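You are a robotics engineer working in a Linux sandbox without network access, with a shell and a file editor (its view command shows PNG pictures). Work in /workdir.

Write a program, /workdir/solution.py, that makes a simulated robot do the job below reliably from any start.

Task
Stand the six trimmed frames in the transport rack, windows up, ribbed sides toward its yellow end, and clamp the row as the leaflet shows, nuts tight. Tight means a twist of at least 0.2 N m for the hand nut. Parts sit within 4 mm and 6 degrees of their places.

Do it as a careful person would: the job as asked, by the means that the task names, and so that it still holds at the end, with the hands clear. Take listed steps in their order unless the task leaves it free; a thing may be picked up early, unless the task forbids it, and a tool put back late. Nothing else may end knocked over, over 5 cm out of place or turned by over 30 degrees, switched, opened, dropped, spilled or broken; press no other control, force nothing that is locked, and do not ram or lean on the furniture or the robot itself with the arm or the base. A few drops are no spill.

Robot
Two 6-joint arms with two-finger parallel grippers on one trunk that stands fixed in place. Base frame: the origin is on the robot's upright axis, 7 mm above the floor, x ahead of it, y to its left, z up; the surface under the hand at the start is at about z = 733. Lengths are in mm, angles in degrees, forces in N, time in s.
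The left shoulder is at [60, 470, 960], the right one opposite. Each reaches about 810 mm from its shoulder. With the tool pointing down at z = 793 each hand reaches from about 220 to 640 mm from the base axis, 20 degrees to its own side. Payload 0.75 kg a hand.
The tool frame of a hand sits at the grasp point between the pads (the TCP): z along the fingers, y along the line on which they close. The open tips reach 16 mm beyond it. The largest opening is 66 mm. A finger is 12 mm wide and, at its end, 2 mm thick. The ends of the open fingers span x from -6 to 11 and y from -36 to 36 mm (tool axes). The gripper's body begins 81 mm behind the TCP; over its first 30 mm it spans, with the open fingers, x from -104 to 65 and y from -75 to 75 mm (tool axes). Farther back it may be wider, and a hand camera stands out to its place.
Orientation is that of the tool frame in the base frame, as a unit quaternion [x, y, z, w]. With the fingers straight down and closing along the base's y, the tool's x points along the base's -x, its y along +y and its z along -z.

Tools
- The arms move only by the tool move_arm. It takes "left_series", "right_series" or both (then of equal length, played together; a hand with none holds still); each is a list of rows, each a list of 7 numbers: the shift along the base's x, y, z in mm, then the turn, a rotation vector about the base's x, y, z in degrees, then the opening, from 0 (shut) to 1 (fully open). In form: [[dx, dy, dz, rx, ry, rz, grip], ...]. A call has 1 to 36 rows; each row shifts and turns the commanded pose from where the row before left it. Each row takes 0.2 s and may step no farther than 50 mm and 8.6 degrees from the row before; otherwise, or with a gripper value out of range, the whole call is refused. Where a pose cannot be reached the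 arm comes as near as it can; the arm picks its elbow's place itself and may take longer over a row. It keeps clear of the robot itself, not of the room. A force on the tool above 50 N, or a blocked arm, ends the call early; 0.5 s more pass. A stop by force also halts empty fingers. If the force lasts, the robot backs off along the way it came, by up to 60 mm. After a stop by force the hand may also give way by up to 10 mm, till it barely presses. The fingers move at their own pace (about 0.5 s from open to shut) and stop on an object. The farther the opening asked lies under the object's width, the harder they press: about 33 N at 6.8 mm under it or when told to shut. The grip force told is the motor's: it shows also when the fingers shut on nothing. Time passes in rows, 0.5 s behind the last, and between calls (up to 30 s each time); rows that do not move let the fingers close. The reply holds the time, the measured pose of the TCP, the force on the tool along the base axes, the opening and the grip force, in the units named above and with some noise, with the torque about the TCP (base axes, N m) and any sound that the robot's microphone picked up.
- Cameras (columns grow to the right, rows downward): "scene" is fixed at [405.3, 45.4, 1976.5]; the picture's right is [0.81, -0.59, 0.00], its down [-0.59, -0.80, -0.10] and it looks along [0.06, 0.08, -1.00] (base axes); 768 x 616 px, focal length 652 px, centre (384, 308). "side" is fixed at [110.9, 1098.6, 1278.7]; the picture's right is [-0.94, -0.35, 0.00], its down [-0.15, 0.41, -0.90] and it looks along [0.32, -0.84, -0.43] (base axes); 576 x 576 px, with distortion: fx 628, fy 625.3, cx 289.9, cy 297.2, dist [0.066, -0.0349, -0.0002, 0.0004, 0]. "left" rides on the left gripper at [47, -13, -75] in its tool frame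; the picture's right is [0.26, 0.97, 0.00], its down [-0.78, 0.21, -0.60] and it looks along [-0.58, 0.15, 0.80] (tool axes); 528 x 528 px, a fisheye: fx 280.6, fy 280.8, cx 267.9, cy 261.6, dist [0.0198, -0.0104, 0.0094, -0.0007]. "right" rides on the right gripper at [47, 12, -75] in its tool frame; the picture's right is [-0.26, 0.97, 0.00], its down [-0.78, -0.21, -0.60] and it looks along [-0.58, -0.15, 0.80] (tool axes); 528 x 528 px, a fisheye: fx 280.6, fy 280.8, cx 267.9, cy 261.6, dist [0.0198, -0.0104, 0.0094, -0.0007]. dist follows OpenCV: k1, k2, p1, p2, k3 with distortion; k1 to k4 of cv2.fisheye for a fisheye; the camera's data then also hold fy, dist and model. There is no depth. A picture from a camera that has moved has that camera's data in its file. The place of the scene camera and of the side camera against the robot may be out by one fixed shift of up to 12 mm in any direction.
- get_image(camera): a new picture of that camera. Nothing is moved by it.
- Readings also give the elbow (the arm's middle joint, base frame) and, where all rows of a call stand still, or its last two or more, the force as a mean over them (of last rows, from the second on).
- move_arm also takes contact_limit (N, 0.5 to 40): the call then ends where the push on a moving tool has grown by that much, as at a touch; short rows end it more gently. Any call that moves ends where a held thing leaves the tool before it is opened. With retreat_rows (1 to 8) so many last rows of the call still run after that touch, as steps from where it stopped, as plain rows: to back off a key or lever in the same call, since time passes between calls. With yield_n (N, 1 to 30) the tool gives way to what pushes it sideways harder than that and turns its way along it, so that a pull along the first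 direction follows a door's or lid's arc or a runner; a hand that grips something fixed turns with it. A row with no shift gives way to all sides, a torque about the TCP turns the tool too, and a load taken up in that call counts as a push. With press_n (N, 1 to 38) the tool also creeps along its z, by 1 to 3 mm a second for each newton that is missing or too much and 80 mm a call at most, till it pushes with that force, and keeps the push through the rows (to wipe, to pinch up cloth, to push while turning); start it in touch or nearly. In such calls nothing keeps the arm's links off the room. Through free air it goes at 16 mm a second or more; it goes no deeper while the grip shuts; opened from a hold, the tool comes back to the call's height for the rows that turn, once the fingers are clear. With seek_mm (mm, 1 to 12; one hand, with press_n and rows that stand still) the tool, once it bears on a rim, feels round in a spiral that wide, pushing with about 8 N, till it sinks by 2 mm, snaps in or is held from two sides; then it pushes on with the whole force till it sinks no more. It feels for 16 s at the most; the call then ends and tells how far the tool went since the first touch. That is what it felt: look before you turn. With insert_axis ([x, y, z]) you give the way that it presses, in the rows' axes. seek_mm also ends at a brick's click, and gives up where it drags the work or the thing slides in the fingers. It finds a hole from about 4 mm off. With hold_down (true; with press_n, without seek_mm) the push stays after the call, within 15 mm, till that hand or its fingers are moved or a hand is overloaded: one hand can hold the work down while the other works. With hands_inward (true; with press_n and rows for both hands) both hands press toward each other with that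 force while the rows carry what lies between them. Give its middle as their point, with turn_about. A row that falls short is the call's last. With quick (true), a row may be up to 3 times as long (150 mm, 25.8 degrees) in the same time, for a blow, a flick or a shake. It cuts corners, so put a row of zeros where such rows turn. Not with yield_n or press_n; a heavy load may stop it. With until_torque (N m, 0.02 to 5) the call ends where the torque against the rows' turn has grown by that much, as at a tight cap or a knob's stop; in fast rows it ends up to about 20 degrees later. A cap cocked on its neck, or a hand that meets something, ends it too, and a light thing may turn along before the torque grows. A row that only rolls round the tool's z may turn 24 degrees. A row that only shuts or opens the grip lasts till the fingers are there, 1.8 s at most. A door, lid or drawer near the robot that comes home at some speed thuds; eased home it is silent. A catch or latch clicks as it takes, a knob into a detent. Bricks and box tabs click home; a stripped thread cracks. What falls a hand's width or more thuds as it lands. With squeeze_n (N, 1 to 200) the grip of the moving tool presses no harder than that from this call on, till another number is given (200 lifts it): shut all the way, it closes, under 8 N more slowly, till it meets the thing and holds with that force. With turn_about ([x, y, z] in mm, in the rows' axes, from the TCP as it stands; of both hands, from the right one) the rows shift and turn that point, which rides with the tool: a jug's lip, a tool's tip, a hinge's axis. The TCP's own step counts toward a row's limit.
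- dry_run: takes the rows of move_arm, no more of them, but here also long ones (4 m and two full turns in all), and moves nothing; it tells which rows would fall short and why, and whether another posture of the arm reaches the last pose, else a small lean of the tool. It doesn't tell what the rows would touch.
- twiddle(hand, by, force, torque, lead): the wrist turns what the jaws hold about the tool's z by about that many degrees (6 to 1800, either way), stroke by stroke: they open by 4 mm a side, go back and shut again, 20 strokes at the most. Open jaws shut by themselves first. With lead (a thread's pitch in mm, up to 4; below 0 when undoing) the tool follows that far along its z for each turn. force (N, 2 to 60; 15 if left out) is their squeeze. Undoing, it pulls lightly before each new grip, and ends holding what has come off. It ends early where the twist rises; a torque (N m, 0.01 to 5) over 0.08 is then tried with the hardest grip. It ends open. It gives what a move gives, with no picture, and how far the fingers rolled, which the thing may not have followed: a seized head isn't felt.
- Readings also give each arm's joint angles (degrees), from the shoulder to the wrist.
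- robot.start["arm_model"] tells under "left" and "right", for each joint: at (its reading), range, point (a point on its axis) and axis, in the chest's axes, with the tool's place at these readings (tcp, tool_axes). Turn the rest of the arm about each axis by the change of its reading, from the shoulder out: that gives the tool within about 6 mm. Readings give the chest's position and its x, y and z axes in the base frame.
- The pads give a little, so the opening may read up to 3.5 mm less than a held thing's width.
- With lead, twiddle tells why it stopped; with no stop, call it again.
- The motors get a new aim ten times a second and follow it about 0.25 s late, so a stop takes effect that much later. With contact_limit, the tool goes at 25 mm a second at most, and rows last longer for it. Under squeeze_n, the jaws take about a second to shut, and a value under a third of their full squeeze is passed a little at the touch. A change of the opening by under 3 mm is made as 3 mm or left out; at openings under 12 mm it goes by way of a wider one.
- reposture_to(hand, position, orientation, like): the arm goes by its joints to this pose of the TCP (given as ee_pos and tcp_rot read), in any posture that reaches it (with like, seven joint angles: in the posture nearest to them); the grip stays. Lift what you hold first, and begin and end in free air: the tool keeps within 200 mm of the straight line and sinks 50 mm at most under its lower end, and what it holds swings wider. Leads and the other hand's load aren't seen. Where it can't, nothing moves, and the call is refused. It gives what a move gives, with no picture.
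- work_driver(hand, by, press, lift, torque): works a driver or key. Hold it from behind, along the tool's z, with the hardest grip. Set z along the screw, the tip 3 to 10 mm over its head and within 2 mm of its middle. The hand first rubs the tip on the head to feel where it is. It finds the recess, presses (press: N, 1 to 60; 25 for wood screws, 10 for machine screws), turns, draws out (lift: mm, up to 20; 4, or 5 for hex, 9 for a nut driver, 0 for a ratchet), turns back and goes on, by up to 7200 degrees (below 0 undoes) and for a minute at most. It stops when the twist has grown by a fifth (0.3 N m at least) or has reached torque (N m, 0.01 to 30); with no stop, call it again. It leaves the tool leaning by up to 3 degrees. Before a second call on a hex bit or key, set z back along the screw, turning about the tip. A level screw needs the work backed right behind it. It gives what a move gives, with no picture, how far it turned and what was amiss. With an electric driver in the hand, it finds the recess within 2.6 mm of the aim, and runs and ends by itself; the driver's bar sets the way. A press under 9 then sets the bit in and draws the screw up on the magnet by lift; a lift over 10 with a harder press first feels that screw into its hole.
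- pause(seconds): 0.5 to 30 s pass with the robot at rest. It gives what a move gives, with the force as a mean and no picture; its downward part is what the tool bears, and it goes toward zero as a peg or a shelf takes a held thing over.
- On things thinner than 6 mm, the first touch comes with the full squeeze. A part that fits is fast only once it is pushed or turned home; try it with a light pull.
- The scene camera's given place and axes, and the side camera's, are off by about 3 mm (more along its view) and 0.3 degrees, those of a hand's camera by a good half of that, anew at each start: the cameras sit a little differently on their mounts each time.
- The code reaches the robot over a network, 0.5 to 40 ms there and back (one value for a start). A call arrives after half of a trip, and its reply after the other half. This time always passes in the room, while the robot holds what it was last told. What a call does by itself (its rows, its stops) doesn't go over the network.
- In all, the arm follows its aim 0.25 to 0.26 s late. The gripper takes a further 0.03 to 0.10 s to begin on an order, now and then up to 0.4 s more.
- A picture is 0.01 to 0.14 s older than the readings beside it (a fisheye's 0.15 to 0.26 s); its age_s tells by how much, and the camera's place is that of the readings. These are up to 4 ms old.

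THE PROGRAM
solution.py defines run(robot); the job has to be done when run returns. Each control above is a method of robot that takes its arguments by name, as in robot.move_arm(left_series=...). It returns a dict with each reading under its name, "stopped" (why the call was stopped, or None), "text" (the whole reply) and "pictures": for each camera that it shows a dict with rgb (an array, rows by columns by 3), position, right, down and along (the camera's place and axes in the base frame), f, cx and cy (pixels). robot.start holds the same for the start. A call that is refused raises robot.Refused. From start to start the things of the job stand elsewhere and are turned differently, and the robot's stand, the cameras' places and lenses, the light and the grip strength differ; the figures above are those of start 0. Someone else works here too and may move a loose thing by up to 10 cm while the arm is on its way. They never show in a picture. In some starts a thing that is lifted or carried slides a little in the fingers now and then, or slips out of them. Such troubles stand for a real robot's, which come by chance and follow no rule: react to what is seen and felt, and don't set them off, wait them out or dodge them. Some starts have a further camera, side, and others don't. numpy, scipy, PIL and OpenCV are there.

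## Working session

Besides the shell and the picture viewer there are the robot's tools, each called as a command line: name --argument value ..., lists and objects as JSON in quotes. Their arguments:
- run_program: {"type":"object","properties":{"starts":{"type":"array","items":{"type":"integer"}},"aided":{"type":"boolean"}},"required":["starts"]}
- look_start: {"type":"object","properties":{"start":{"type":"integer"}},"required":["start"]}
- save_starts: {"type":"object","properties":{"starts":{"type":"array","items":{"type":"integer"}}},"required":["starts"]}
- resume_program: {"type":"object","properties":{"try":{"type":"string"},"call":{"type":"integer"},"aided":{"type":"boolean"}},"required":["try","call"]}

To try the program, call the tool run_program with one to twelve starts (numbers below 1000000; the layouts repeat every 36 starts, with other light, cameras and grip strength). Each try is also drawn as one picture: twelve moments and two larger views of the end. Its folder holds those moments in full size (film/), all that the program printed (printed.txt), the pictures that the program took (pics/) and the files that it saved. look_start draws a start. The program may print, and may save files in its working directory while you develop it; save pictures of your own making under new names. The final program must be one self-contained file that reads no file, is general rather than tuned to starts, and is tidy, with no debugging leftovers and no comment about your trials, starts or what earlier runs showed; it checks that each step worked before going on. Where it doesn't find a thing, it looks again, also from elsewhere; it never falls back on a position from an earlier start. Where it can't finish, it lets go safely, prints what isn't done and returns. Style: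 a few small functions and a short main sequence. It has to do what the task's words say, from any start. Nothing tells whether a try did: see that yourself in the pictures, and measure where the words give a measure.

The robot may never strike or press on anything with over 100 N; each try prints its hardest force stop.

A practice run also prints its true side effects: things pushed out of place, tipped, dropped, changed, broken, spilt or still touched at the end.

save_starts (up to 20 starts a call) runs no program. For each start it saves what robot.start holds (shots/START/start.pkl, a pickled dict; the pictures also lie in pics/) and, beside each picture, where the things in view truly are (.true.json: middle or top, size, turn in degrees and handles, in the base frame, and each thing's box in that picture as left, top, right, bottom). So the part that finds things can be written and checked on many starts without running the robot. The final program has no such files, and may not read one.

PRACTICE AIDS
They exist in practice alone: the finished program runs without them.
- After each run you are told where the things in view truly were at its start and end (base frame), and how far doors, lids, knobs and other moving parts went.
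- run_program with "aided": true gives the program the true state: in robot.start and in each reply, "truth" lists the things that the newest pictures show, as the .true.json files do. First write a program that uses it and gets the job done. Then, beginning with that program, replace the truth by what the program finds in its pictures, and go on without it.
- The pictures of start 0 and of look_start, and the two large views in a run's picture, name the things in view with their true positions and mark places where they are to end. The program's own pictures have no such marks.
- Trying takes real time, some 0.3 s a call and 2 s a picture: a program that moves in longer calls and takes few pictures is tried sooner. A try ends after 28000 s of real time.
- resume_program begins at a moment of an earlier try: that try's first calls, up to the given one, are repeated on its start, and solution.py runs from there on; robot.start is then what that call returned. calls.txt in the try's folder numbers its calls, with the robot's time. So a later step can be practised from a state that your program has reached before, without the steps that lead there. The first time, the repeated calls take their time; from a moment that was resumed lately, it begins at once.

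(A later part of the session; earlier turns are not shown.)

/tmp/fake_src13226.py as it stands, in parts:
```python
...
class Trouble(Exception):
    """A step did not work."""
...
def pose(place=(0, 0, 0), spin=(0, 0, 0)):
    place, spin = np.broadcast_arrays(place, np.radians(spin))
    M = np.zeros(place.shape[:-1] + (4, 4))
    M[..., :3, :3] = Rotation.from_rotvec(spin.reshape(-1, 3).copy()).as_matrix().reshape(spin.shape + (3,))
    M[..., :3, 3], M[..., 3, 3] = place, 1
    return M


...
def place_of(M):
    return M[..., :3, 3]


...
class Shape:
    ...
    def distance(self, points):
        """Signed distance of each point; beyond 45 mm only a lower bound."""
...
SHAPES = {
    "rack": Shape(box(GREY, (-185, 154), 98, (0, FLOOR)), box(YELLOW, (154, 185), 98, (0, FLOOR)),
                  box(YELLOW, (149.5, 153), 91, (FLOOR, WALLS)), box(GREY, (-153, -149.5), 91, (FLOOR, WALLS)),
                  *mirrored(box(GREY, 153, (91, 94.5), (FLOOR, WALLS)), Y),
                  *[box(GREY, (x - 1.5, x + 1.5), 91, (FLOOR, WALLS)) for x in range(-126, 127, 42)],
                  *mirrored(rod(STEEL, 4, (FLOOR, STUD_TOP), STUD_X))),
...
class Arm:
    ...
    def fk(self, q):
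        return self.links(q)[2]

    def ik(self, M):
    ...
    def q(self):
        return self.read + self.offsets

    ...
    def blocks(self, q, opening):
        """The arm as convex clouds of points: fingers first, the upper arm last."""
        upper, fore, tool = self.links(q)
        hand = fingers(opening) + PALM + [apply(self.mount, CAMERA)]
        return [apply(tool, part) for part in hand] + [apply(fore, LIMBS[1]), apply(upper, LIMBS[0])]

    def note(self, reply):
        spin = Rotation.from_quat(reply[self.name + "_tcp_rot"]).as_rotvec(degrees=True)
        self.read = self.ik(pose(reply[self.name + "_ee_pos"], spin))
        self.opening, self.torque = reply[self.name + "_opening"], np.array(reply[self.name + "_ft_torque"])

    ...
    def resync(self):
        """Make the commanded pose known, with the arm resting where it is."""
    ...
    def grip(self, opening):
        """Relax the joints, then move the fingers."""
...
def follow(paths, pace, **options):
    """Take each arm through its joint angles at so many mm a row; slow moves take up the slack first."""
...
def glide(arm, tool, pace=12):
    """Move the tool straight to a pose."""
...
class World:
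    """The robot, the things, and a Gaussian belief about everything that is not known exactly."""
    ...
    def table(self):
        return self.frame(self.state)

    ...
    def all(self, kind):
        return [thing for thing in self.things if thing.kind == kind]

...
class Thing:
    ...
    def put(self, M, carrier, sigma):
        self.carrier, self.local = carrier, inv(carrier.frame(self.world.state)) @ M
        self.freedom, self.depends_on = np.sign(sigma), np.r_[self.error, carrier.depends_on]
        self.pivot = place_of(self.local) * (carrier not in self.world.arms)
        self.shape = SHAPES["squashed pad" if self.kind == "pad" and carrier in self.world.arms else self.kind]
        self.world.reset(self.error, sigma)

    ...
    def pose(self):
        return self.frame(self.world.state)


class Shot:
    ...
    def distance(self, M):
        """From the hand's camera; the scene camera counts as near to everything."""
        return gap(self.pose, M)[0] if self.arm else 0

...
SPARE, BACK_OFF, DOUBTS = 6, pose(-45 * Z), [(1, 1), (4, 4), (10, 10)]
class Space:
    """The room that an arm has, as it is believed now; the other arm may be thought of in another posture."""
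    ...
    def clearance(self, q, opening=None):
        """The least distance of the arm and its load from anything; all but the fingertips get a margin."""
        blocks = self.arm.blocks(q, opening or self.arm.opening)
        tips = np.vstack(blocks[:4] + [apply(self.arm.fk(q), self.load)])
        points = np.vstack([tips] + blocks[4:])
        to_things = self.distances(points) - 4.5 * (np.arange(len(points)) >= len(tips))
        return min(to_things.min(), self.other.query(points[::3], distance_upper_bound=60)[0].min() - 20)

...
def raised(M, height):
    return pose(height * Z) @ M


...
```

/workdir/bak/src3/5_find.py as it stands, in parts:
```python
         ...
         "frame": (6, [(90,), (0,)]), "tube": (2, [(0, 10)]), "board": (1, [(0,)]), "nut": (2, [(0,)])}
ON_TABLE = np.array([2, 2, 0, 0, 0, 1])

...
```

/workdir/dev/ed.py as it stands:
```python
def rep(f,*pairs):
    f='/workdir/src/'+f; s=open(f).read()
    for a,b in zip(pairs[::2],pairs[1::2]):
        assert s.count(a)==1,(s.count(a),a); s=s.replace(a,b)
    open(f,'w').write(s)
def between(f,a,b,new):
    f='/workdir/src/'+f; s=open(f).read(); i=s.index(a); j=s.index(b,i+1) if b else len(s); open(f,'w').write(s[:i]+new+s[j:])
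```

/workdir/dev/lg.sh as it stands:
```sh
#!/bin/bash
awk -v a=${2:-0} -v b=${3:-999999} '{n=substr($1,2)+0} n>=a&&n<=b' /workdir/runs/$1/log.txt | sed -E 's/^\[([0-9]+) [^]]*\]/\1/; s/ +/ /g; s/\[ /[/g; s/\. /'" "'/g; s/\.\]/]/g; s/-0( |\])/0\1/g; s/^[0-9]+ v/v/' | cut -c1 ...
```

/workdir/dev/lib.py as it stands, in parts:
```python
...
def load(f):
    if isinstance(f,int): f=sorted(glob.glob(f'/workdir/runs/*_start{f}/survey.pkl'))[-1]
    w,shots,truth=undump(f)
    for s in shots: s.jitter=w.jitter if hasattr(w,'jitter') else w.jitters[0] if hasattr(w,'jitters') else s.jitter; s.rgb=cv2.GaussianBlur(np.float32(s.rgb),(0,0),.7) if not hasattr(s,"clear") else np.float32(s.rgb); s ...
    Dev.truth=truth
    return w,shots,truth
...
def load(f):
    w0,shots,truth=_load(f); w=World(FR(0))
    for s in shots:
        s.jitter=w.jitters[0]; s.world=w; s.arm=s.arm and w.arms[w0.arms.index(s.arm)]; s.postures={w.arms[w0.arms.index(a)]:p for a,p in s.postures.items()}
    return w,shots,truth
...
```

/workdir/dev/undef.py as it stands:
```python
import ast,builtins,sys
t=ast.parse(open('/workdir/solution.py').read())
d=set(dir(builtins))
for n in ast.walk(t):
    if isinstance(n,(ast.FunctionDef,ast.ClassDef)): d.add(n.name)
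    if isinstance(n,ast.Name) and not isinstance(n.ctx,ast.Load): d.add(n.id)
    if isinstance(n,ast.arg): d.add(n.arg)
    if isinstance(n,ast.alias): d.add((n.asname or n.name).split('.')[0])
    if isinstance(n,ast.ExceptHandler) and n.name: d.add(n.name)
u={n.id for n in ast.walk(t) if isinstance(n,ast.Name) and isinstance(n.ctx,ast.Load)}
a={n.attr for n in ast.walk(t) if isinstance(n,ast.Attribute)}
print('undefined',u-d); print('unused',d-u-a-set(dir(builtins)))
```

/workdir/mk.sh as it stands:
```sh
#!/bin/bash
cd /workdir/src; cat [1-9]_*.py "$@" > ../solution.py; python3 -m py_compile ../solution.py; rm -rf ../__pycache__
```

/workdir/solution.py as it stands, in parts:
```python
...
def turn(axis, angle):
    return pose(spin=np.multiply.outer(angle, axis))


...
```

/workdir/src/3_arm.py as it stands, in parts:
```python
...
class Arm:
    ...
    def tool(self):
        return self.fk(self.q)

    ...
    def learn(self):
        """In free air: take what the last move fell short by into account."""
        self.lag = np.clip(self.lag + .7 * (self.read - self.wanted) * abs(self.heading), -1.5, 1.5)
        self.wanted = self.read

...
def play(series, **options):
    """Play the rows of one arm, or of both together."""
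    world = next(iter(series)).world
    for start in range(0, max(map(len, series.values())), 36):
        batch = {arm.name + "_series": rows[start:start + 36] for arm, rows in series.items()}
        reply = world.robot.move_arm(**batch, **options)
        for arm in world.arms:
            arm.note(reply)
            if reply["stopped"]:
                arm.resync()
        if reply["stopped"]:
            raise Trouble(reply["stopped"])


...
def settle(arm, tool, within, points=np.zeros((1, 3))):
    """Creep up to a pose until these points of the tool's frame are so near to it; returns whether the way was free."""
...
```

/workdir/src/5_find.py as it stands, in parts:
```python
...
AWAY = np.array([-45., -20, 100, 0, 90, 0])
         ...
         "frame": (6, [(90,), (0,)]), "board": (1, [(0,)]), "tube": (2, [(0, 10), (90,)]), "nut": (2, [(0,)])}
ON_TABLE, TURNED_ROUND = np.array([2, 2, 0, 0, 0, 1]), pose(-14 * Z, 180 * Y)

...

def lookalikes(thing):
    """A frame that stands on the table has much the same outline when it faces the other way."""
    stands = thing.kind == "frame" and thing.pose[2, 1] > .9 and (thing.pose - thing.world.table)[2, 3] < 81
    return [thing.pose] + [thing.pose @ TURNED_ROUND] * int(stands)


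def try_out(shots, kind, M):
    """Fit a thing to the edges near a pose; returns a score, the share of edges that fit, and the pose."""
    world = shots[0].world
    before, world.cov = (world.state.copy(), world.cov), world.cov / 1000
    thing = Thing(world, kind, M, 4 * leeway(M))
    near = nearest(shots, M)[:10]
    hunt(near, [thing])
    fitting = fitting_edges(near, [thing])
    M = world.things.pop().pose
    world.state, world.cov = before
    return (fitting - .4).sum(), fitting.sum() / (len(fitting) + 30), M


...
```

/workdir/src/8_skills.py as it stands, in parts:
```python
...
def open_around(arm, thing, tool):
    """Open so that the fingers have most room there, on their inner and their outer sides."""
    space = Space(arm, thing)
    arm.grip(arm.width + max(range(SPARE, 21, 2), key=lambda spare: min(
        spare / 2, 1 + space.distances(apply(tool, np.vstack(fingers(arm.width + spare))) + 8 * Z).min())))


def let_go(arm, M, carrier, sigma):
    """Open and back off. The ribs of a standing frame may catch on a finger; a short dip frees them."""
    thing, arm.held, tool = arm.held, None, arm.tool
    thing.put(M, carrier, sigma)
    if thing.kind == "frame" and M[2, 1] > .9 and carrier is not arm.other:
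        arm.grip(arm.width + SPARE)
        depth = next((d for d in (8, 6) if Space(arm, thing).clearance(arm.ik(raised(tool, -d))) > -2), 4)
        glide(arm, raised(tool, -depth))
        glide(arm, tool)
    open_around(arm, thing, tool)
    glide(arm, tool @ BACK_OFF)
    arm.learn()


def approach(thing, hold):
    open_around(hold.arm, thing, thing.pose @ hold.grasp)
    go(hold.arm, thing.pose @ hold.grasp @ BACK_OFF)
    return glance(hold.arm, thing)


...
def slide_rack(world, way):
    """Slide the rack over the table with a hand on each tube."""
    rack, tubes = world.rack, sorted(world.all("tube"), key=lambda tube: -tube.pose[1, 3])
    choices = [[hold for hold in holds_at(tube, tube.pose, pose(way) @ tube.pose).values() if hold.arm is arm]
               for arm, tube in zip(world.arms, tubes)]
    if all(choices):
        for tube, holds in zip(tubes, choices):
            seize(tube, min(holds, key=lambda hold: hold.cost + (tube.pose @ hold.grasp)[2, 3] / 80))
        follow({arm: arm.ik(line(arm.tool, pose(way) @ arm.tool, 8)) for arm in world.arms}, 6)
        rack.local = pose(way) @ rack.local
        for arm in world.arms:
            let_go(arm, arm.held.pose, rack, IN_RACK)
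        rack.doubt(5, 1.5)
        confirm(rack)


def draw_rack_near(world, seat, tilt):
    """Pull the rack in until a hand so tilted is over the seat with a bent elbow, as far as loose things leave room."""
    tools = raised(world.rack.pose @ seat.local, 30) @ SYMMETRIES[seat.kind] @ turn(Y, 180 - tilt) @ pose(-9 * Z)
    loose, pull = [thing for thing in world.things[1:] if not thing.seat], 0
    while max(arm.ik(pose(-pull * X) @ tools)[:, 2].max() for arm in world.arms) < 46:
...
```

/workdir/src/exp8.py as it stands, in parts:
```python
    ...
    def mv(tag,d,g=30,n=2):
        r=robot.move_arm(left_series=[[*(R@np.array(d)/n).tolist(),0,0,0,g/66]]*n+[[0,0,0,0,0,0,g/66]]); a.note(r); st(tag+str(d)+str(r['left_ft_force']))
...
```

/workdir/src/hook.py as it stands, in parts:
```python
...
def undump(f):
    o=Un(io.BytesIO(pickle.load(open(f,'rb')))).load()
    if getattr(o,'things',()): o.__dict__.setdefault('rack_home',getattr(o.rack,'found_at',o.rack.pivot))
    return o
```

```bash
cd /workdir && W=230 dev/lg.sh 048_start451 895 1200; tail -3 runs/048_start451/printed.txt
```

```text
v0895_3 sits ll rack 0.86 moved 2.1 0.2 err [2.7 -0.5 -0.9 0 0 0.3]
v0895_4 sits ll nut 0.89 moved 0.2 0.8 err [-0.5 1 -0.3 -0.9 0.3 0 ]
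895 sits True [-169.1 -0.2 194.7] true [-168.6 -1.2 195 ] 0 167.0
895 FILLED nut cpu 355 mem 326
895 CHECKPOINT ('nut', 168.0)
v0901_5 examine ll nut 0.97 moved 0.5 0.0 err [-1.8 2.3 0 0 0 0 ]
901 TAKE nut [245 409 740] left at[0 0 2] z[-0.1 0 -1 ] y[0.4 -0.9 0 ] c1.5 [15 13 151 9 20 -151]
v0906_6 approach l nut 0.97 moved 0.1 0.0 err [-1.7 2.4 0 0 0 0 ]
v0919_7 take l nut 0.64 moved 0.0 0.0 err [-5.5 -4 -6.2 1.2 -2.4 -0.1]
v0927_8 take rrl nut 0.96 moved 7.8 1.7 err [-2.1 1.1 -1.3 1.5 -4 -0.1]
927 taken open 27.9 off [5.2 0.9 -13.1] [1.9 0.1 0.1]
927 EXCHANGE ('table', 3.4, [333.0, 60.0, 740.0], 'left at[6 3 15] z[0 -0.1 -1 ] y[0.7 0.7 0 ] c0.0', 'right at[0 0 3] z[0.1 0.5 -0.9] y[-1 0.3 0 ] c1.0')
v0933_9 carry l nut 0.99 moved 0.6 0.3 err [-0.9 0.8 -1 2.8 2.8 -0.2]
942 EXCHANGE ('table', 3.4, [305.0, 102.0, 740.0], 'left at[5 2 15] z[0 -0.1 -1 ] y[0.7 0.7 0 ] c0.0', 'right at[0 0 2] z[0 0.6 -0.8] y[-1 0 0] c0.9')
v0945_0 carry l nut 0.99 moved 0.4 0.3 err [-1.4 0.5 -1.4 1.1 1.2 0 ]
954 EXCHANGE ('table', 3.3, [313.0, 47.0, 740.0], 'left at[5 2 15] z[0 -0.1 -1 ] y[0.9 0.4 0 ] c0.0', 'right at[0 0 3] z[0.3 0.4 -0.9] y[-0.8 0.6 0 ] c1.0')
v0957_1 carry l nut 0.99 moved 0.3 0.4 err [-0.9 -0.9 -0.4 1.5 0.4 0 ]
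966 EXCHANGE ('table', 3.4, [299.0, 26.0, 740.0], 'left at[5 2 15] z[0 -0.1 -1 ] y[1 0.1 0 ] c0.0', 'right at[0 0 3] z[-0.1 0.5 -0.9] y[-1 -0.1 0 ] c1.0')
v0969_2 carry l nut 0.99 moved 0.2 0.3 err [-0.9 -2.7 -0.2 1.5 -0.1 0 ]
978 EXCHANGE ('table', 3.4, [300.0, 59.0, 740.0], 'left at[5 2 15] z[0 -0.1 -1 ] y[1 0 0] c0.0', 'right at[0 0 3] z[0.1 0.5 -0.9] y[-1 0.3 0 ] c1.0')
v0981_3 carry l nut 0.99 moved 0.3 0.1 err [-0.4 -3 -0.2 1.6 -0.4 0 ]
990 EXCHANGE ('table', 3.4, [312.0, 112.0, 740.0], 'left at[5 2 15] z[-0.1 0 -1 ] y[0.5 -0.9 0 ] c0.0', 'right at[0 0 2] z[0.3 0.5 -0.8] y[-0.8 0.5 0 ] c0.9')
v0993_4 carry l nut 0.99 moved 0.6 0.1 err [-1 -1.2 -0.6 0.4 -1.8 0 ]
v0996_5 carry l nut 0.99 moved 0.2 0.1 err [-1.2 -0.7 0.5 0.4 -1.4 0 ]
1004 TAKE nut [312 112 740] right at[0 0 2] z[0.3 0.5 -0.8] y[-0.8 0.5 0 ] c0.9 [69 53 74 -18 20 26]
v1011_6 approach r nut 0.99 moved 2.4 0.0 err [-0.7 -1.3 0 0 0 0 ]
v1017_7 take r nut 0.99 moved 0.5 0.5 err [-0.5 -1.1 0.1 0.6 0 0 ]
1017 taken open 28.2 off [-0.7 -0.4 -0.5] [0 0.5 0 ]
1017 TROUBLE no hand gets a hold that lets a nut go in @ assemble fill put_in fetch
1017 WITHDRAW left None
1018 WITHDRAW right nut
v1027_8 withdraw llr nut 0.93 moved 1.2 1.2 err [-1.1 0.4 -0.6 1.7 0.6 0 ]
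v1034_9 carry r nut 0.99 moved 0.3 0.2 err [-0.4 -0.8 -0.7 -0.9 0.6 0 ]
1039 CHECKPOINT survey
v1092_0 look_around srr rack 0.81 moved 0.7 0.1 err [2.3 0.1 -0.9 0 0 0.3]
1092 FOUND ra3/0 fr1/0 fr1/0 fr0/0 fr1/0 fr0/0 fr1/1 pa1/0 pa0/0 tu0/0 tu0/0 ba0/0 nu1/0 le29/0 bo1/0 nu1/0
1092 CHECKPOINT ('nut', 168.0)
v1099_1 examine rr nut 0.96 moved 0.0 0.0 err [-2 -2.3 0 0 0 0 ]
1099 TAKE nut [491 -365 740] right at[0 0 2] z[0.4 -0.1 -0.9] y[0.3 1 0 ] c2.2 [20 32 116 -51 19 83]
v1105_2 approach r nut 0.99 moved 0.1 0.0 err [-2 -2.3 0 0 0 0 ]
1115 REPLY {'stopped': 'stopped in row 5 (right hand): the force on the tool passed its limit at 55 N (the readings are from after the stop); the commanded pose is now the measured one', 'stops so far': '1, the hardest at 55 N'}
1117 TROUBLE stopped in row 5 (right hand): the force on the tool passed its limit at 55 N (the readings are from after the stop); the commanded pose is now the measured one @ seize settle glide follow play
1117 WITHDRAW left None
1118 WITHDRAW right None
1120 CHECKPOINT survey
v1173_3 look_around srl rack 0.83 moved 0.7 0.2 err [2.8 -0.1 -0.9 0 0 0.3]
1173 FOUND ra2/0 fr1/0 fr2/0 fr0/0 fr1/0 fr1/0 fr1/0 pa1/0 pa1/0 tu0/0 tu0/0 ba0/0 nu1/0 le26/0 bo1/0 nu2/0
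1173 CHECKPOINT ('nut', 168.0)
v1181_4 examine rr nut 0.96 moved 0.6 0.0 err [0.4 -1.7 0 0 0 0 ]
1181 TAKE nut [492 -367 740] right at[0 0 2] z[0.3 0.3 -0.9] y[-0.7 0.7 0 ] c2.5 [7 32 116 51 19 -83]
v1187_5 approach r nut 0.97 moved 0.2 0.0 err [0.4 -2 0 0 0 0 ]
v1193_6 take r nut 0.99 moved 0.7 0.3 err [0.6 -1.7 0 0.4 0 0 ]
1193 taken open 28.3 off [0.6 -0.1 -0.5] [0 0.2 0.2]
1193 INSERT right [25 44 48 11 65 -27]
Trouble: no hand gets a hold that lets a nut go in
Trouble: stopped in row 5 (right hand): the force on the tool passed its limit at 55 N (the readings are from after the stop); the commanded pose is now the measured one
The row is clamped.
```

```bash
cd /workdir && cat dev/rv.py | head -20; cat > dev/lagv.py <<'E'
import sys,glob
src=''.join(open(f).read() for f in sorted(glob.glob('/workdir/src/[1-9]_*.py'))+['/workdir/src/hook.py']); exec(src)
r,a,b=sys.argv[1],int(sys.argv[2]),int(sys.argv[3])
for f in sorted(glob.glob(f'/workdir/runs/{r}/v*.rec')):
    n=int(f.split('/v')[-1][:4])
    if a<=n<=b:
        w,shots,thing,*_=undump(f)
        print(n,*[f'{x.name[0]} {place_of(x.tool).round()} lag {x.lag.round(1)} cmd-read {place_of(x.command-x.fk(x.read)).round()}' for x in w.arms if x.name[0] in sys.argv[4]],'table %.1f'%w.table[2,3])
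E
python3 dev/lagv.py 048_start451 840 1000 l; python3 dev/lagv.py 048_start451 1000 1200 r
```

```text
exec(open('/workdir/dev/lib.py').read())
rows=[]
for f in sys.argv[1:]:
    w,shots,t,doubts,who=rec(f); e0=terr(t); fit=_spot(shots,t,doubts); print(f,who,t.kind,'%.2f'%fit,e0,terr(t))
    rows.append([zoom(s,t,int(os.environ.get('S',620))) for s in shots])
if os.environ.get('C'): a=sum(rows,[]); c=int(os.environ['C']); rows=[a[i:i+c] for i in range(0,len(a),c)]
sheet(rows)
844 l [503.   5. 965.] lag [ 0.1  0.2 -0.2 -0.2  0.1  0.3] cmd-read [2. 2. 5.] table 732.1
844 l [503.   5. 965.] lag [ 0.1  0.2 -0.2 -0.2  0.1  0.3] cmd-read [2. 2. 5.] table 732.1
853 l [503.   5. 965.] lag [ 0.1  0.2 -0.2 -0.2  0.1  0.3] cmd-read [2. 2. 5.] table 732.1
860 l [275. 175. 796.] lag [ 0.1 -0.1  0.2 -0.2 -0.1  0.3] cmd-read [ 4. -6.  3.] table 732.1
866 l [280. 169. 797.] lag [ 0.   0.  -0.  -0.  -0.  -0.1] cmd-read [ 5. -7. 16.] table 732.1
877 l [511. 143. 952.] lag [-0.   0.   0.  -0.  -0.1 -0.1] cmd-read [ 2. -0.  8.] table 732.1
877 l [511. 143. 952.] lag [-0.   0.   0.  -0.  -0.1 -0.1] cmd-read [ 2. -0.  8.] table 732.1
882 l [510. 143. 939.] lag [ 0.1  0.3 -0.4 -0.3  0.2 -0.1] cmd-read [ 2. -0.  3.] table 732.1
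895 l [506. 211. 956.] lag [ 0.  -0.1  0.2 -0.   0.1  0. ] cmd-read [ 1. -1.  2.] table 732.1
895 l [506. 211. 956.] lag [ 0.  -0.1  0.2 -0.   0.1  0. ] cmd-read [ 1. -1.  2.] table 732.1
901 l [333. 345. 809.] lag [ 0.1  0.   0.3 -0.1 -0.2  0.3] cmd-read [ 3. -2.  4.] table 732.1
906 l [251. 411. 797.] lag [-0.  -0.1  0.2  0.  -0.3  0.1] cmd-read [ 3. -1.  4.] table 732.1
919 l [274. 410. 828.] lag [-0.1 -1.  -1.5 -0.5  1.5  0.2] cmd-read [-9. -1. -8.] table 732.1
927 l [274. 410. 828.] lag [-0.1 -1.  -1.5 -0.5  1.5  0.2] cmd-read [-9. -1. -8.] table 732.1
933 l [339.  70. 793.] lag [-1.   0.2 -1.5 -0.5  1.5 -0.6] cmd-read [-17.  -0. -13.] table 732.1
945 l [305. 105. 804.] lag [-1.   0.2 -1.5 -0.5  1.5 -1.2] cmd-read [-11.  -5.   4.] table 732.1
957 l [316.  50. 804.] lag [-1.1  0.5 -1.5 -0.8  1.5 -0.5] cmd-read [-14.  -3.  -9.] table 732.1
969 l [302.  28. 807.] lag [-1.1  0.4 -1.5 -1.1  1.5  0. ] cmd-read [-14.  -5. -10.] table 732.1
981 l [304.  60. 804.] lag [-1.   0.5 -1.5 -1.5  1.5  0.5] cmd-read [-11.  -4.   6.] table 732.1
993 l [322. 108. 806.] lag [-0.9 -0.1 -1.5 -1.5  1.5  0.9] cmd-read [-11.  -3.   4.] table 732.1
996 l [322. 110. 801.] lag [-0.9 -0.4 -1.5 -1.5  1.5  0.9] cmd-read [-15.   2. -13.] table 732.1
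1011 r [296.  85. 786.] lag [-0.   0.   0.2  0.1 -0.3  0.1] cmd-read [-0.  2.  5.] table 732.1
1017 r [314. 108. 794.] lag [-0.1  0.2 -0.2  0.3  0.1 -0.3] cmd-read [ 2.  7. 33.] table 732.1
1027 r [314. 108. 794.] lag [-0.1  0.2 -0.2  0.3  0.1 -0.3] cmd-read [ 2.  7. 33.] table 732.1
1034 r [ 487. -361.  782.] lag [-0.   0.1  0.   0.1 -0.1 -0.2] cmd-read [6. 1. 4.] table 732.1
1092 r [ 457.  -72. 1072.] lag [ 1.5  1.5 -1.5  1.5  1.5  1.5] cmd-read [-122. -451.   -9.] table 732.1
1099 r [ 511. -404.  791.] lag [ 0.8 -0.7  1.5  1.5 -1.5 -1.5] cmd-read [ 20. -17.  21.] table 732.1
1105 r [ 460. -351.  776.] lag [ 1.5  0.8  1.2  1.5 -1.3 -1.5] cmd-read [ 23. -13.  32.] table 732.1
1173 r [ 370. -526. 1069.] lag [-0.   0.2 -0.3  0.1 -0.   0.1] cmd-read [-4.  1.  9.] table 732.1
1181 r [ 472. -309.  813.] lag [ 0.1 -0.   0.3  0.  -0.4  0.1] cmd-read [6. 1. 6.] table 732.2
1187 r [ 476. -382.  792.] lag [ 0.   0.1  0.1  0.2 -0.2 -0.3] cmd-read [0. 1. 1.] table 732.2
1193 r [ 491. -369.  796.] lag [-0.   0.1 -0.  -0.2 -0.1  0.2] cmd-read [ 9.  2. 20.] table 732.2
```

```bash
cd /workdir && cat dev/pm.py; python3 - <<'E'
import json,glob,re,numpy as np
r='/workdir/runs/048_start451'
calls=[l.split() for l in open(r+'/calls.txt') if l[0].isdigit()]
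img=[int(c[0]) for c in calls if c[-1]=='get_image']
fs=sorted(glob.glob(r+'/pics/*.json'),key=lambda f:int(f.split('/')[-1].split('_')[0]))
print(len(img),len(fs),fs[-1])
E
cat > /tmp/a.py <<'E'
import sys,glob
src=''.join(open(f).read() for f in sorted(glob.glob('/workdir/src/[1-9]_*.py'))+['/workdir/src/hook.py']); exec(src)
w=undump('/workdir/runs/048_start451/ck1039.pkl')
for x in w.arms: print(x.q.round(),x.lag.round(1),place_of(x.command-x.fk(x.read)).round())
w=undump('/workdir/runs/048_start451/ck1092.pkl')
for x in w.arms: print(x.q.round(),x.wanted.round(),x.lag.round(1),place_of(x.command-x.fk(x.read)).round())
E
python3 /tmp/a.py; sed -n 1038,1095p runs/048_start451/calls.txt | grep move | tr '\n' ' '
```

```text
import sys,glob,os
r,a,b=sys.argv[1],int(sys.argv[2]),int(sys.argv[3])
P=sorted((int(os.path.basename(f).split('_')[0]),os.path.basename(f)[:-4]) for f in glob.glob(f'/workdir/runs/{r}/pics/*.png')); P=[p for p in P if p[0]>0]; k=0; t0=0
for l in open(f'/workdir/runs/{r}/calls.txt'):
    w=l.split()
    if not w[0].isdigit(): continue
    cur=P[min(k,len(P)-1)]
    if a<=cur[0]<=b and w[3]!='pause': print(w[0]+':'+('['+cur[1]+']' if w[3]=='get_image' else '%.1f'%(float(w[1])-t0)+('' if w[3]=='move_arm' else w[3])),end=' ')
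    k+=w[3]=='get_image'; t0=float(w[1])
print()
269 273 /workdir/runs/048_start451/pics/1825_left.json
[-42. -15.  95.   0.  94.   2.] [ 1.5  1.5 -1.5 -1.2  1.5  1.5] [-18.  -0.  -3.]
[-45. -20. 100.  -0.  90.  -0.] [-0.   0.2 -0.1  0.1 -0.1  0. ] [-3.  2. 11.]
[-26.  39.  30.  12. 125.  -4.] [-25.  39.  29.  10. 126.  -4.] [-1.5  1.5 -1.5 -1.5  1.5 -1.5] [  -3. -438.    1.]
[ 40.  46.  18.  16. 105.  17.] [ 38.  45.  18.  21. 105.  23.] [ 1.5  1.5 -1.5  1.5  1.5  1.5] [-122. -451.   -9.]
1038 2133.8 s move_arm 1039 2138.6 s move_arm 1040 2139.9 s move_arm 1043 2144.7 s move_arm 1048 2149.5 s move_arm 1053 2152.3 s move_arm 1058 2155.2 s move_arm 1063 2158.6 s move_arm 1068 2161.4 s move_arm 1073 2164.3 s move_arm 1078 2167.1 s move_arm 1083 2170.0 s move_arm 1088 2172.8 s move_arm 1093 2203.2 s move_arm 1094 2204.1 s move_arm 
```

```bash
cd /workdir && python3 - <<'E'
import json,glob,re,numpy as np
r='/workdir/runs/048_start451'
calls=[l.split() for l in open(r+'/calls.txt') if l[0].isdigit()]
img=[int(c[0]) for c in calls if c[-1]=='get_image']
fs=sorted(glob.glob(r+'/pics/*.json'),key=lambda f:int(f.split('/')[-1].split('_')[0]))[4:]
for n,f in zip(img,fs):
    if 1030<n<1106 or 1120<n<1150: print(n,f.split('/')[-1],np.round(json.load(open(f))['position']))
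E
ls runs/048_start451 | grep -v -E '^(im|v[0-9]|ck)'
```

```text
1034 1100_right.json [ 443. -301.  821.]
1042 1108_scene.json [ 277. -262. 1909.]
1045 1111_left.json [ 334.  546. 1152.]
1047 1113_right.json [ 521. -219. 1150.]
1050 1116_left.json [ 469.  617. 1163.]
1052 1118_right.json [ 401. -139. 1128.]
1055 1121_left.json [ 469.  617. 1163.]
1057 1123_right.json [ 394. -141. 1128.]
1060 1126_left.json [ 468.  620. 1160.]
1062 1128_right.json [ 406. -132. 1149.]
1065 1131_left.json [ 467.  621. 1163.]
1067 1133_right.json [ 418. -111. 1151.]
1070 1136_left.json [ 466.  622. 1163.]
1072 1138_right.json [ 416. -109. 1151.]
1075 1141_left.json [ 465.  624. 1163.]
1077 1143_right.json [ 416. -109. 1152.]
1080 1146_left.json [ 465.  627. 1162.]
1082 1148_right.json [ 416. -108. 1152.]
1085 1151_left.json [ 465.  631. 1160.]
1087 1153_right.json [ 415. -108. 1150.]
1090 1156_left.json [ 466.  634. 1160.]
1092 1158_right.json [ 415. -108. 1150.]
1096 1162_right.json [ 413. -106. 1150.]
1099 1165_right.json [ 547. -396.  883.]
1105 1171_right.json [ 397. -321.  829.]
1123 1189_scene.json [ 277. -262. 1909.]
1126 1192_left.json [ 332.  561. 1133.]
1128 1194_right.json [ 543. -213. 1150.]
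1131 1197_left.json [ 461.  606. 1134.]
1133 1199_right.json [ 405. -155. 1157.]
1136 1202_left.json [ 484.  553. 1148.]
1138 1204_right.json [ 325. -209. 1129.]
1141 1207_left.json [ 473.  447. 1126.]
1143 1209_right.json [ 318. -384. 1148.]
1146 1212_left.json [ 490.  369. 1133.]
1148 1214_right.json [ 466. -296. 1138.]
calls.txt
film
film.png
log.txt
pics
printed.txt
solution.py
```

```bash
cd /workdir && cat > src/exp9.py <<'E'
def run(robot):
    w=World(robot); a,b=w.arms; mv=robot.move_arm
    class P:
        start=robot.start
        def __getattr__(s,n): return getattr(robot,n)
        def move_arm(s,**k):
            r=mv(**k); t=[l for l in r['text'].split('\n') if not l.startswith(('left_','right_','chest','time'))]
            print(len(k.get('left_series',[])),'%.1f'%r['time'],r['left_ee_pos'],place_of(a.command).round(),r['stopped'],t,[x for x in r if not x.startswith(('left_','right_','chest','time'))]); return r
    w.robot=P()
    for x in w.arms: x.resync()
    follow({x:[AWAY] for x in w.arms},50)
    T=pose((450,600,1100),180*Y)
    follow({a:[a.ik(T)]},50)
    print('out and back')
    w.robot.move_arm(left_series=[[40,0,0,0,0,0,1]]*6+[[-40,0,0,0,0,0,1]]*6)
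    w.robot.move_arm(left_series=[[0,0,0,0,0,0,1]]*2)
    print('out and back, both')
    r=w.robot.move_arm(left_series=[[40,0,0,0,0,0,1]]*6+[[-40,0,0,0,0,0,1]]*6,right_series=[[0,0,0,0,0,0,1]]*12,quick=True)
    a.note(r); a.resync()
    follow({a:[AWAY]},50)
    print('platform')
    q=np.array([15.,13,151,9,20,-151]); T=a.fk(q); a.grip(46)
    follow({a:[a.ik(raised(T,250)@pose()),a.ik(raised(T,120))]},40)
    for d in (60,30,15): glide(a,raised(T,d))
    for d in (10,20,30,0): follow({a:[a.ik(pose(-d*X)@raised(T,25))]},8)
    glide(a,raised(T,100))
E
./mk.sh exp9.py; python3 - <<'E'
import json,glob
for s in range(0,12):
    f=glob.glob(f'/workdir/shots/{s}/pics/*scene*.true.json')
    if f:
        T=json.load(open(f[0])); T=T if isinstance(T,list) else T.get('things',T)
        print(s,[(t['name'][:9],[round(c) for c in t['centre'][:2]]) for t in T if 'centre' in t and abs(t['centre'][0]-245)<170 and abs(t['centre'][1]-409)<200])
E
```

```text
0 [('foam pad', [362, 228]), ('spacer tu', [319, 591]), ('spacer tu', [321, 531]), ('hand nut', [283, 351]), ('hand nut', [312, 415]), ('peg board', [320, 561])]
1 [('trimmed f', [414, 426]), ('spacer tu', [230, 444]), ('spacer tu', [261, 393]), ('hand nut', [218, 254]), ('hand nut', [342, 239]), ('peg board', [245, 419])]
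2 [('spacer tu', [368, 407]), ('spacer tu', [369, 347]), ('hand nut', [348, 264]), ('peg board', [368, 377])]
3 [('spacer tu', [303, 354]), ('spacer tu', [311, 295]), ('peg board', [307, 325])]
4 [('hand nut', [376, 222])]
5 [('spacer tu', [359, 315]), ('spacer tu', [351, 255]), ('hand nut', [346, 449]), ('peg board', [355, 285])]
6 [('spacer tu', [406, 382]), ('spacer tu', [411, 322]), ('peg board', [409, 352])]
7 [('spacer tu', [394, 369]), ('spacer tu', [385, 310]), ('hand nut', [348, 224])]
8 []
9 [('trimmed f', [406, 431]), ('spacer tu', [230, 462]), ('spacer tu', [228, 402]), ('hand nut', [222, 283]), ('hand nut', [330, 343]), ('peg board', [229, 432])]
10 [('spacer tu', [254, 409]), ('spacer tu', [273, 352]), ('hand nut', [251, 218]), ('peg board', [264, 380])]
11 [('spacer tu', [242, 223]), ('hand nut', [276, 325])]
```

run_program --starts '[8]' --aided true

```text
start 8: the program ran to its end; ended at 49 s after 20 calls; force stops 0; side effects: none; picture: runs/052_start8/film.png
truly, at the start (base frame, mm): transport rack middle [585.0, -24.0, 826.0], turned -90.0 degrees; trimmed frame middle [620.0, 214.0, 806.0], turned -8.0 degrees; trimmed frame middle [630.0, 298.0, 806.0], turned 179.0 degrees; trimmed frame middle [620.0, 377.0, 806.0], turned -1.0 degrees; trimmed frame middle [645.0, 464.0, 806.0], turned -179.0 degrees; trimmed frame middle [454.0, -392.0, 749.0], turned 82.0 degrees; trimmed frame middle [666.0, -350.0, 749.0], turned 83.0 degrees; foam pad middle [460.0, 102.0, 776.0], turned 0.0 degrees; spacer tube middle [445.0, 381.0, 820.0], turned -89.0 degrees; foam pad middle [460.0, -108.0, 776.0], turned 0.0 degrees; spacer tube middle [446.0, 321.0, 820.0], turned -89.0 degrees; hold-down bar middle [397.0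, -49.0, 739.0], turned -96.0 degrees; hand nut middle [417.0, 253.0, 739.0], turned -46.0 degrees; hand nut middle [433.0, 491.0, 739.0], turned -40.0 degrees; red knob middle [499.0, 851.0, 741.0], turned -90.0 degrees; white cog middle [609.0, 856.0, 741.0], turned -90.0 degrees
truly, at the end (base frame, mm): transport rack middle [585.0, -24.0, 826.0], turned -90.0 degrees; trimmed frame middle [620.0, 214.0, 806.0], turned -8.0 degrees; trimmed frame middle [630.0, 298.0, 806.0], turned 179.0 degrees; trimmed frame middle [620.0, 377.0, 806.0], turned -1.0 degrees; trimmed frame middle [645.0, 464.0, 806.0], turned -179.0 degrees; trimmed frame middle [454.0, -392.0, 749.0], turned 82.0 degrees; trimmed frame middle [666.0, -350.0, 749.0], turned 83.0 degrees; foam pad middle [460.0, 102.0, 776.0], turned 0.0 degrees; spacer tube middle [445.0, 381.0, 820.0], turned -89.0 degrees; foam pad middle [460.0, -108.0, 776.0], turned 0.0 degrees; spacer tube middle [446.0, 321.0, 820.0], turned -89.0 degrees; hold-down bar middle [397.0, -49.0, 739.0], turned -96.0 degrees; hand nut middle [417.0, 253.0, 739.0], turned -46.0 degrees; hand nut middle [433.0, 491.0, 739.0], turned -40.0 degrees; peg board middle [445.0, 351.0, 751.0], turned -89.0 degrees

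36 26.3 [262.0, 428.0, 1013.4] [245. 409. 870.] None ["left joints allow a turn about the tool's z of: [40.0, -300.0]"] ['stopped', 'text', "left joints allow a turn about the tool's z of", 'truth', 'pictures']
11 29.0 [244.9, 410.0, 871.7] [245. 409. 870.] None ["left joints allow a turn about the tool's z of: [30.0, -320.0]"] ['stopped', 'text', "left joints allow a turn about the tool's z of", 'truth', 'pictures']
17 32.9 [245.1, 409.7, 811.2] [244. 409. 810.] None ["left joints allow a turn about the tool's z of: [30.0, -320.0]"] ['stopped', 'text', "left joints allow a turn about the tool's z of", 'truth', 'pictures']
10 35.4 [245.5, 409.5, 781.3] [244. 409. 780.] None ["left joints allow a turn about the tool's z of: [0.0, -290.0]"] ['stopped', 'text', "left joints allow a turn about the tool's z of", 'truth', 'pictures']
5 36.9 [245.3, 408.8, 766.0] [244. 410. 765.] None ["left joints allow a turn about the tool's z of: [0.0, -280.0]"] ['stopped', 'text', "left joints allow a turn about the tool's z of", 'truth', 'pictures']
8 39.0 [236.1, 408.6, 777.0] [237. 408. 781.] None ["left joints allow a turn about the tool's z of: [0.0, -30.0]"] ['stopped', 'text', "left joints allow a turn about the tool's z of", 'truth', 'pictures']
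5 40.2 [232.8, 408.1, 776.3] [228. 408. 780.] None ["left hand out of reach, approached as far as the arm can: row 3 (row 3: the arm would meet the robot's body; short by 4.0 mm and 0.0 degrees)", "left joints allow a turn about the tool's z of: [0.0, -30.0]"] ['stopped', 'text', 'left hand out of reach, approached as far as the arm can', "left joints allow a turn about the tool's z of", 'truth', 'pictures']
4 40.9 [232.8, 408.1, 776.4] [218. 408. 780.] None ["left hand out of reach, approached as far as the arm can: row 1 (row 1: the arm would meet the robot's body; short by 3.0 mm and 0.0 degrees)", "left joints allow a turn about the tool's z of: [0.0, -30.0]"] ['stopped', 'text', 'left hand out of reach, approached as far as the arm can', "left joints allow a turn about the tool's z of", 'truth', 'pictures']
10 43.4 [262.2, 408.7, 775.9] [248. 409. 777.] None ["left joints allow a turn about the tool's z of: [20.0, -320.0]"] ['stopped', 'text', "left joints allow a turn about the tool's z of", 'truth', 'pictures']
25 48.9 [262.1, 409.2, 851.0] [251. 408. 858.] None ["left joints allow a turn about the tool's z of: [30.0, -320.0]"] ['stopped', 'text', "left joints allow a turn about the tool's z of", 'truth', 'pictures']
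```

```bash
cd /workdir && head -12 runs/052_start8/printed.txt | sed -E "s/, \"(left|right) joints allow[^]]*\]\"//g; s/\['stopped.*//" | cut -c1-420; cat > /tmp/a.py <<'E'
import sys,glob
src=''.join(open(f).read() for f in sorted(glob.glob('/workdir/src/[1-9]_*.py'))+['/workdir/src/hook.py']); exec(src)
w,shots,thing,*_=undump('/workdir/runs/048_start451/v0906_6.rec'); a=w.arms[0]
q=np.array([15.,13,151,9,20,-151]); T=a.fk(q)
def cl(q,o=46): return np.round([SHAPES['platform'].distance(b).min() for b in a.blocks(q,o)],1)
print(place_of(T),a.offsets); print(cl(q)); print(cl(q-a.offsets))
for h in (0,10,20,30,45): print(h,cl(a.ik(raised(T,h))-a.offsets))
T2=T.copy(); T2[:3,3]=(232.8,408.1,776.3); print(cl(a.ik(T2)))
for b in a.blocks(a.ik(T2),46)[4:]: print(b[SHAPES['platform'].distance(b).argmin()].round())
E
python3 /tmp/a.py
```

```text
21 6.2 [260.5, 671.2, 1118.4] [ 258.  667. 1124.] None ["left joints allow a turn about the tool's z of: [170.0, -170.0]"] 
11 8.9 [449.6, 598.3, 1098.3] [ 451.  599. 1104.] None ["left joints allow a turn about the tool's z of: [150.0, -190.0]"] 
out and back
12 10.1 [543.7, 601.8, 1098.5] [ 451.  599. 1104.] None ['left hand out of reach, approached as far as the arm can: row 3 (row 3: joint 5 at its end (1 is at the shoulder); short by 26.0 mm and 0.0 degrees)'] 
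2 11.0 [543.9, 601.9, 1098.8] [ 451.  599. 1104.] None ["left joints allow a turn about the tool's z of: [160.0, -190.0]"] 
out and back, both
12 11.8 [544.8, 601.5, 1097.6] [ 451.  599. 1104.] None ['left hand out of reach, approached as far as the arm can: row 1 (row 1: the arm is stretched; short by 39.0 mm and 0.0 degrees)'] 
20 17.1 [260.7, 670.8, 1118.5] [ 258.  669. 1125.] None ["left joints allow a turn about the tool's z of: [170.0, -170.0]"] 
platform
4 18.6 [260.9, 670.9, 1118.5] [ 260.  671. 1124.] None ["left joints allow a turn about the tool's z of: [170.0, -170.0]"] 
36 26.3 [262.0, 428.0, 1013.4] [245. 409. 870.] None ["left joints allow a turn about the tool's z of: [40.0, -300.0]"] 
11 29.0 [244.9, 410.0, 871.7] [245. 409. 870.] None ["left joints allow a turn about the tool's z of: [30.0, -320.0]"] 
[245.67 409.19 751.55] [-0.78 -0.19  0.36  2.34 -0.3   0.32]
[39.3 61.5 21.9 52.2 20.7 51.4 21.2 35.6 10.9 91.6 57.  82.8]
[41.7 60.8 24.9 50.9 23.8 50.1 25.7 37.2 10.6 94.5 56.4 82.7]
0 [41.7 60.8 24.9 50.9 23.8 50.1 25.7 37.2 10.6 94.5 56.4 82.7]
10 [41.8 60.9 25.  51.  23.9 50.3 25.8 41.2 13.9 94.6 59.3 84.5]
20 [41.9 61.  25.1 51.2 23.9 50.4 25.8 46.6 13.9 94.6 63.5 86.1]
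30 [41.9 61.1 25.1 51.3 24.  50.5 28.4 46.7 15.2 94.6 68.8 87.6]
45 [42.1 61.3 25.2 51.4 24.2 50.6 37.4 45.5 16.4 94.7 78.2 89.5]
[26.4 48.7  9.  39.3  7.9 38.6 10.1 41.2  8.7 78.8 56.4 87.7]
[190. 447. 826.]
[221. 373. 827.]
[190. 472. 851.]
[203. 424. 880.]
[133. 392. 910.]
[261. 446. 857.]
[223. 388. 969.]
[  80.  433. 1018.]
```

```bash
cd /workdir && cat > /tmp/a.py <<'E'
import sys,glob
src=''.join(open(f).read() for f in sorted(glob.glob('/workdir/src/[1-9]_*.py'))+['/workdir/src/hook.py']); exec(src)
for r in sorted(glob.glob('/workdir/runs/048*')):
    o=[]
    for f in sorted(glob.glob(r+'/ck*.pkl'),key=lambda f:int(f.split('/ck')[-1][:-4])):
        w=undump(f); o.append('%d/%d'%tuple(10*abs(x.lag).max() for x in w.arms))
    print(r[-3:],*o)
E
python3 /tmp/a.py
```

```text
432 0/0 2/1 2/1 1/3 1/1 1/1 2/3 0/1 2/2 1/0 3/1 0/2 2/1 1/1 1/4 1/1 1/1
433 0/0 4/2 2/2 2/2 1/8 5/5 2/2 4/3 1/3 2/2 2/2 8/1 2/5 1/4 2/2 4/1 2/1
449 0/0 2/1 4/5 1/3 2/0 6/5 2/5 1/2 2/4 4/1 1/3 2/7 2/3 4/1 3/1 4/3 1/3 5/4 4/2
450 0/0 1/1 2/1 3/3 1/1 3/2 5/2 4/3 2/1 1/2 2/1 1/1 2/1 3/3 3/4 2/3 2/3 3/2 2/1 4/2 2/1
451 0/0 4/2 2/2 1/4 5/4 9/4 6/1 8/2 3/3 3/2 9/3 2/1 3/2 2/4 15/1 15/15 5/6 1/2 2/2 5/2 2/9
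454 0/0 3/3 2/4 2/7 5/2 2/1 3/4 3/1 3/2 1/2 1/2 1/5 1/4 2/3 2/1 3/2 1/3
455 0/0 2/2 2/3 4/3 1/1 2/1 2/1 3/1 3/1 1/1 2/3 5/1 2/1 3/0 3/1 2/2 4/3 2/5 1/0
462 0/0 3/2 4/6 3/6 1/1 8/2 2/6 2/3 1/3 3/1 1/2 6/1 2/1 5/5 6/1 3/0 3/1
463 0/0 2/1 5/5 4/1 3/2 2/2 2/2 2/4 8/2 1/1 1/1 3/1 4/2 1/2 1/3 3/2 1/2 1/1 4/1
465 0/0 2/3 2/4 1/2 1/2 2/1 1/1 6/2
466 0/0 3/1 2/3 3/4 2/2 3/1 2/3 3/2 4/2 1/2 1/1 5/0 2/3 2/6 3/2 1/2 4/5
467 0/0 2/2 2/2 1/2 1/4 4/4 4/3 5/4 2/2 1/2 1/3 4/3 2/7 2/2 3/3 1/1 1/3
```

```bash
cd /workdir && rm -rf bak/src10 && cp -r src bak/src10 && cd src && PYTHONPATH=../dev python3 - <<'E'
from ed import *
rep('3_arm.py','''    """Play the rows of one arm, or of both together."""
''','''    """Play the rows of one arm, or of both together. A row that falls short ends the move, as a stop does."""
''','''        for arm in world.arms:
            arm.note(reply)
            if reply["stopped"]:
                arm.resync()
        if reply["stopped"]:
            raise Trouble(reply["stopped"])
''','''        for arm in world.arms:
            arm.note(reply)
        if reply["stopped"] or "out of reach" in reply["text"]:
            nearly_there = all(abs(arm.read - arm.wanted).max() < 8 for arm in series)
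            for arm in world.arms if reply["stopped"] else series:
                arm.resync()
            if reply["stopped"] or not nearly_there:
                raise Trouble(reply["stopped"] or "an arm falls short of its goal")
            return
''')
between('8_skills.py','def let_go(','def approach(','''def let_go(arm, M, carrier, sigma):
    """Open and back off. A standing frame may hang on a finger; so the hand dips before it opens wide."""
    thing, arm.held, tool = arm.held, None, arm.tool
    thing.put(M, carrier, sigma)
    if thing.kind == "frame" and M[2, 1] > .9 and abs(tool[2, 1]) < .5 and carrier is not arm.other:
        arm.grip(arm.width + SPARE)
        depth = next((d for d in (8, 6) if Space(arm, thing).clearance(arm.ik(raised(tool, -d))) > -2), 4)
        settle(arm, raised(tool, -depth), 1.5)
        open_around(arm, thing, raised(tool, -depth))
        glide(arm, tool)
    open_around(arm, thing, tool)
    glide(arm, tool @ BACK_OFF)
    arm.learn()


''')
E
cat ../dev/ed.py; sed -n 15,40p 8_skills.py
```

```text
def rep(f,*pairs):
    f='/workdir/src/'+f; s=open(f).read()
    for a,b in zip(pairs[::2],pairs[1::2]):
        assert s.count(a)==1,(s.count(a),a); s=s.replace(a,b)
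    open(f,'w').write(s)
def between(f,a,b,new):
    f='/workdir/src/'+f; s=open(f).read(); i=s.index(a); j=s.index(b,i+1) if b else len(s); open(f,'w').write(s[:i]+new+s[j:])
    arm.grip(arm.width + max(range(SPARE, 21, 2), key=lambda spare: min(
        spare / 2, 1 + space.distances(apply(tool, np.vstack(fingers(arm.width + spare))) + 8 * Z).min())))


def let_go(arm, M, carrier, sigma):
    """Open and back off. A standing frame may hang on a finger; so the hand dips before it opens wide."""
    thing, arm.held, tool = arm.held, None, arm.tool
    thing.put(M, carrier, sigma)
    if thing.kind == "frame" and M[2, 1] > .9 and abs(tool[2, 1]) < .5 and carrier is not arm.other:
        arm.grip(arm.width + SPARE)
        depth = next((d for d in (8, 6) if Space(arm, thing).clearance(arm.ik(raised(tool, -d))) > -2), 4)
        settle(arm, raised(tool, -depth), 1.5)
        open_around(arm, thing, raised(tool, -depth))
        glide(arm, tool)
    open_around(arm, thing, tool)
    glide(arm, tool @ BACK_OFF)
    arm.learn()


def approach(thing, hold):
    open_around(hold.arm, thing, thing.pose @ hold.grasp)
    go(hold.arm, thing.pose @ hold.grasp @ BACK_OFF)
    return glance(hold.arm, thing)


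def seize(thing, hold):
```

```bash
cd /workdir/src && PYTHONPATH=../dev python3 - <<'E'
from ed import *
rep('8_skills.py','''        arm.grip(arm.width + SPARE)
        depth = next((d for d in (8, 6) if Space(arm, thing).clearance(arm.ik(raised(tool, -d))) > -2), 4)
        settle(arm, raised(tool, -depth), 1.5)
        open_around(arm, thing, raised(tool, -depth))
        glide(arm, tool)
''','''        arm.grip(arm.width + 4)
        depth = next((d for d in (8, 6) if Space(arm).clearance(arm.ik(raised(tool, -d))) > -2), 4)
        settle(arm, raised(tool, -depth), 1.7)
        open_around(arm, thing, tool)
        glide(arm, tool)
''')
between('5_find.py','def lookalikes(','def try_out(','''def lookalikes(thing):
    """A frame on the table has much the same outline when it faces the other way; only a fall lays it face down."""
    M, world = thing.pose, thing.world
    height = (M - world.table)[2, 3] if thing.kind == "frame" else np.inf
    if M[2, 1] > .9 and height < 81:
        return [M, M @ pose(-14 * Z, 180 * Y)]
    return [M, M @ turn(Y, 180)] if height < 22 and world.setbacks else [M]


''')
rep('5_find.py','ON_TABLE, TURNED_ROUND = np.array([2, 2, 0, 0, 0, 1]), pose(-14 * Z, 180 * Y)','ON_TABLE = np.array([2, 2, 0, 0, 0, 1])')
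E
cd ..; grep -n TURNED_ROUND src/*.py dev/*.py; ./mk.sh; python3 dev/undef.py; grep -n "text" dev/fake.py | head; awk 'length>120' solution.py | wc -l; wc solution.py
```

```text
undefined set()
unused {'_', '__init__', 'run'}
0
 1774 10532 84483 solution.py
```

```bash
cd /workdir && grep -n "stopped" dev/fake.py | head -5; sed -i "s/stopped=None/stopped=None,text=''/; s/'stopped':None/'stopped':None,'text':''/" dev/fake.py; time K="frame" timeout 500 python3 dev/fake.py "[2,3]" 2>&1 | tail -8 | cut -c1-250
```

```text
2  fL fLR^ fLR^ fLR^ fR fRR p p t t b<-40:-40> n n <32:32> off8 62/699
3  fR fR fLR^ fLL fLR^ fL[5s,5] p p t t b<-15:-15> n n  off15 65/639
real	2m8.499s
user	2m8.019s
sys	0m0.366s
```

```bash
cd /workdir && ./mk.sh && tail -5 solution.py
```

```text
            world.setbacks += 1
        finally:
            for arm in sorted(world.arms, key=lambda arm: bool(arm.held)):
                withdraw(arm)
    print("Not done:", *[f"a {seat.kind} is not in place," for seat in empty_seats(world)], "the nuts are not tight.")
```

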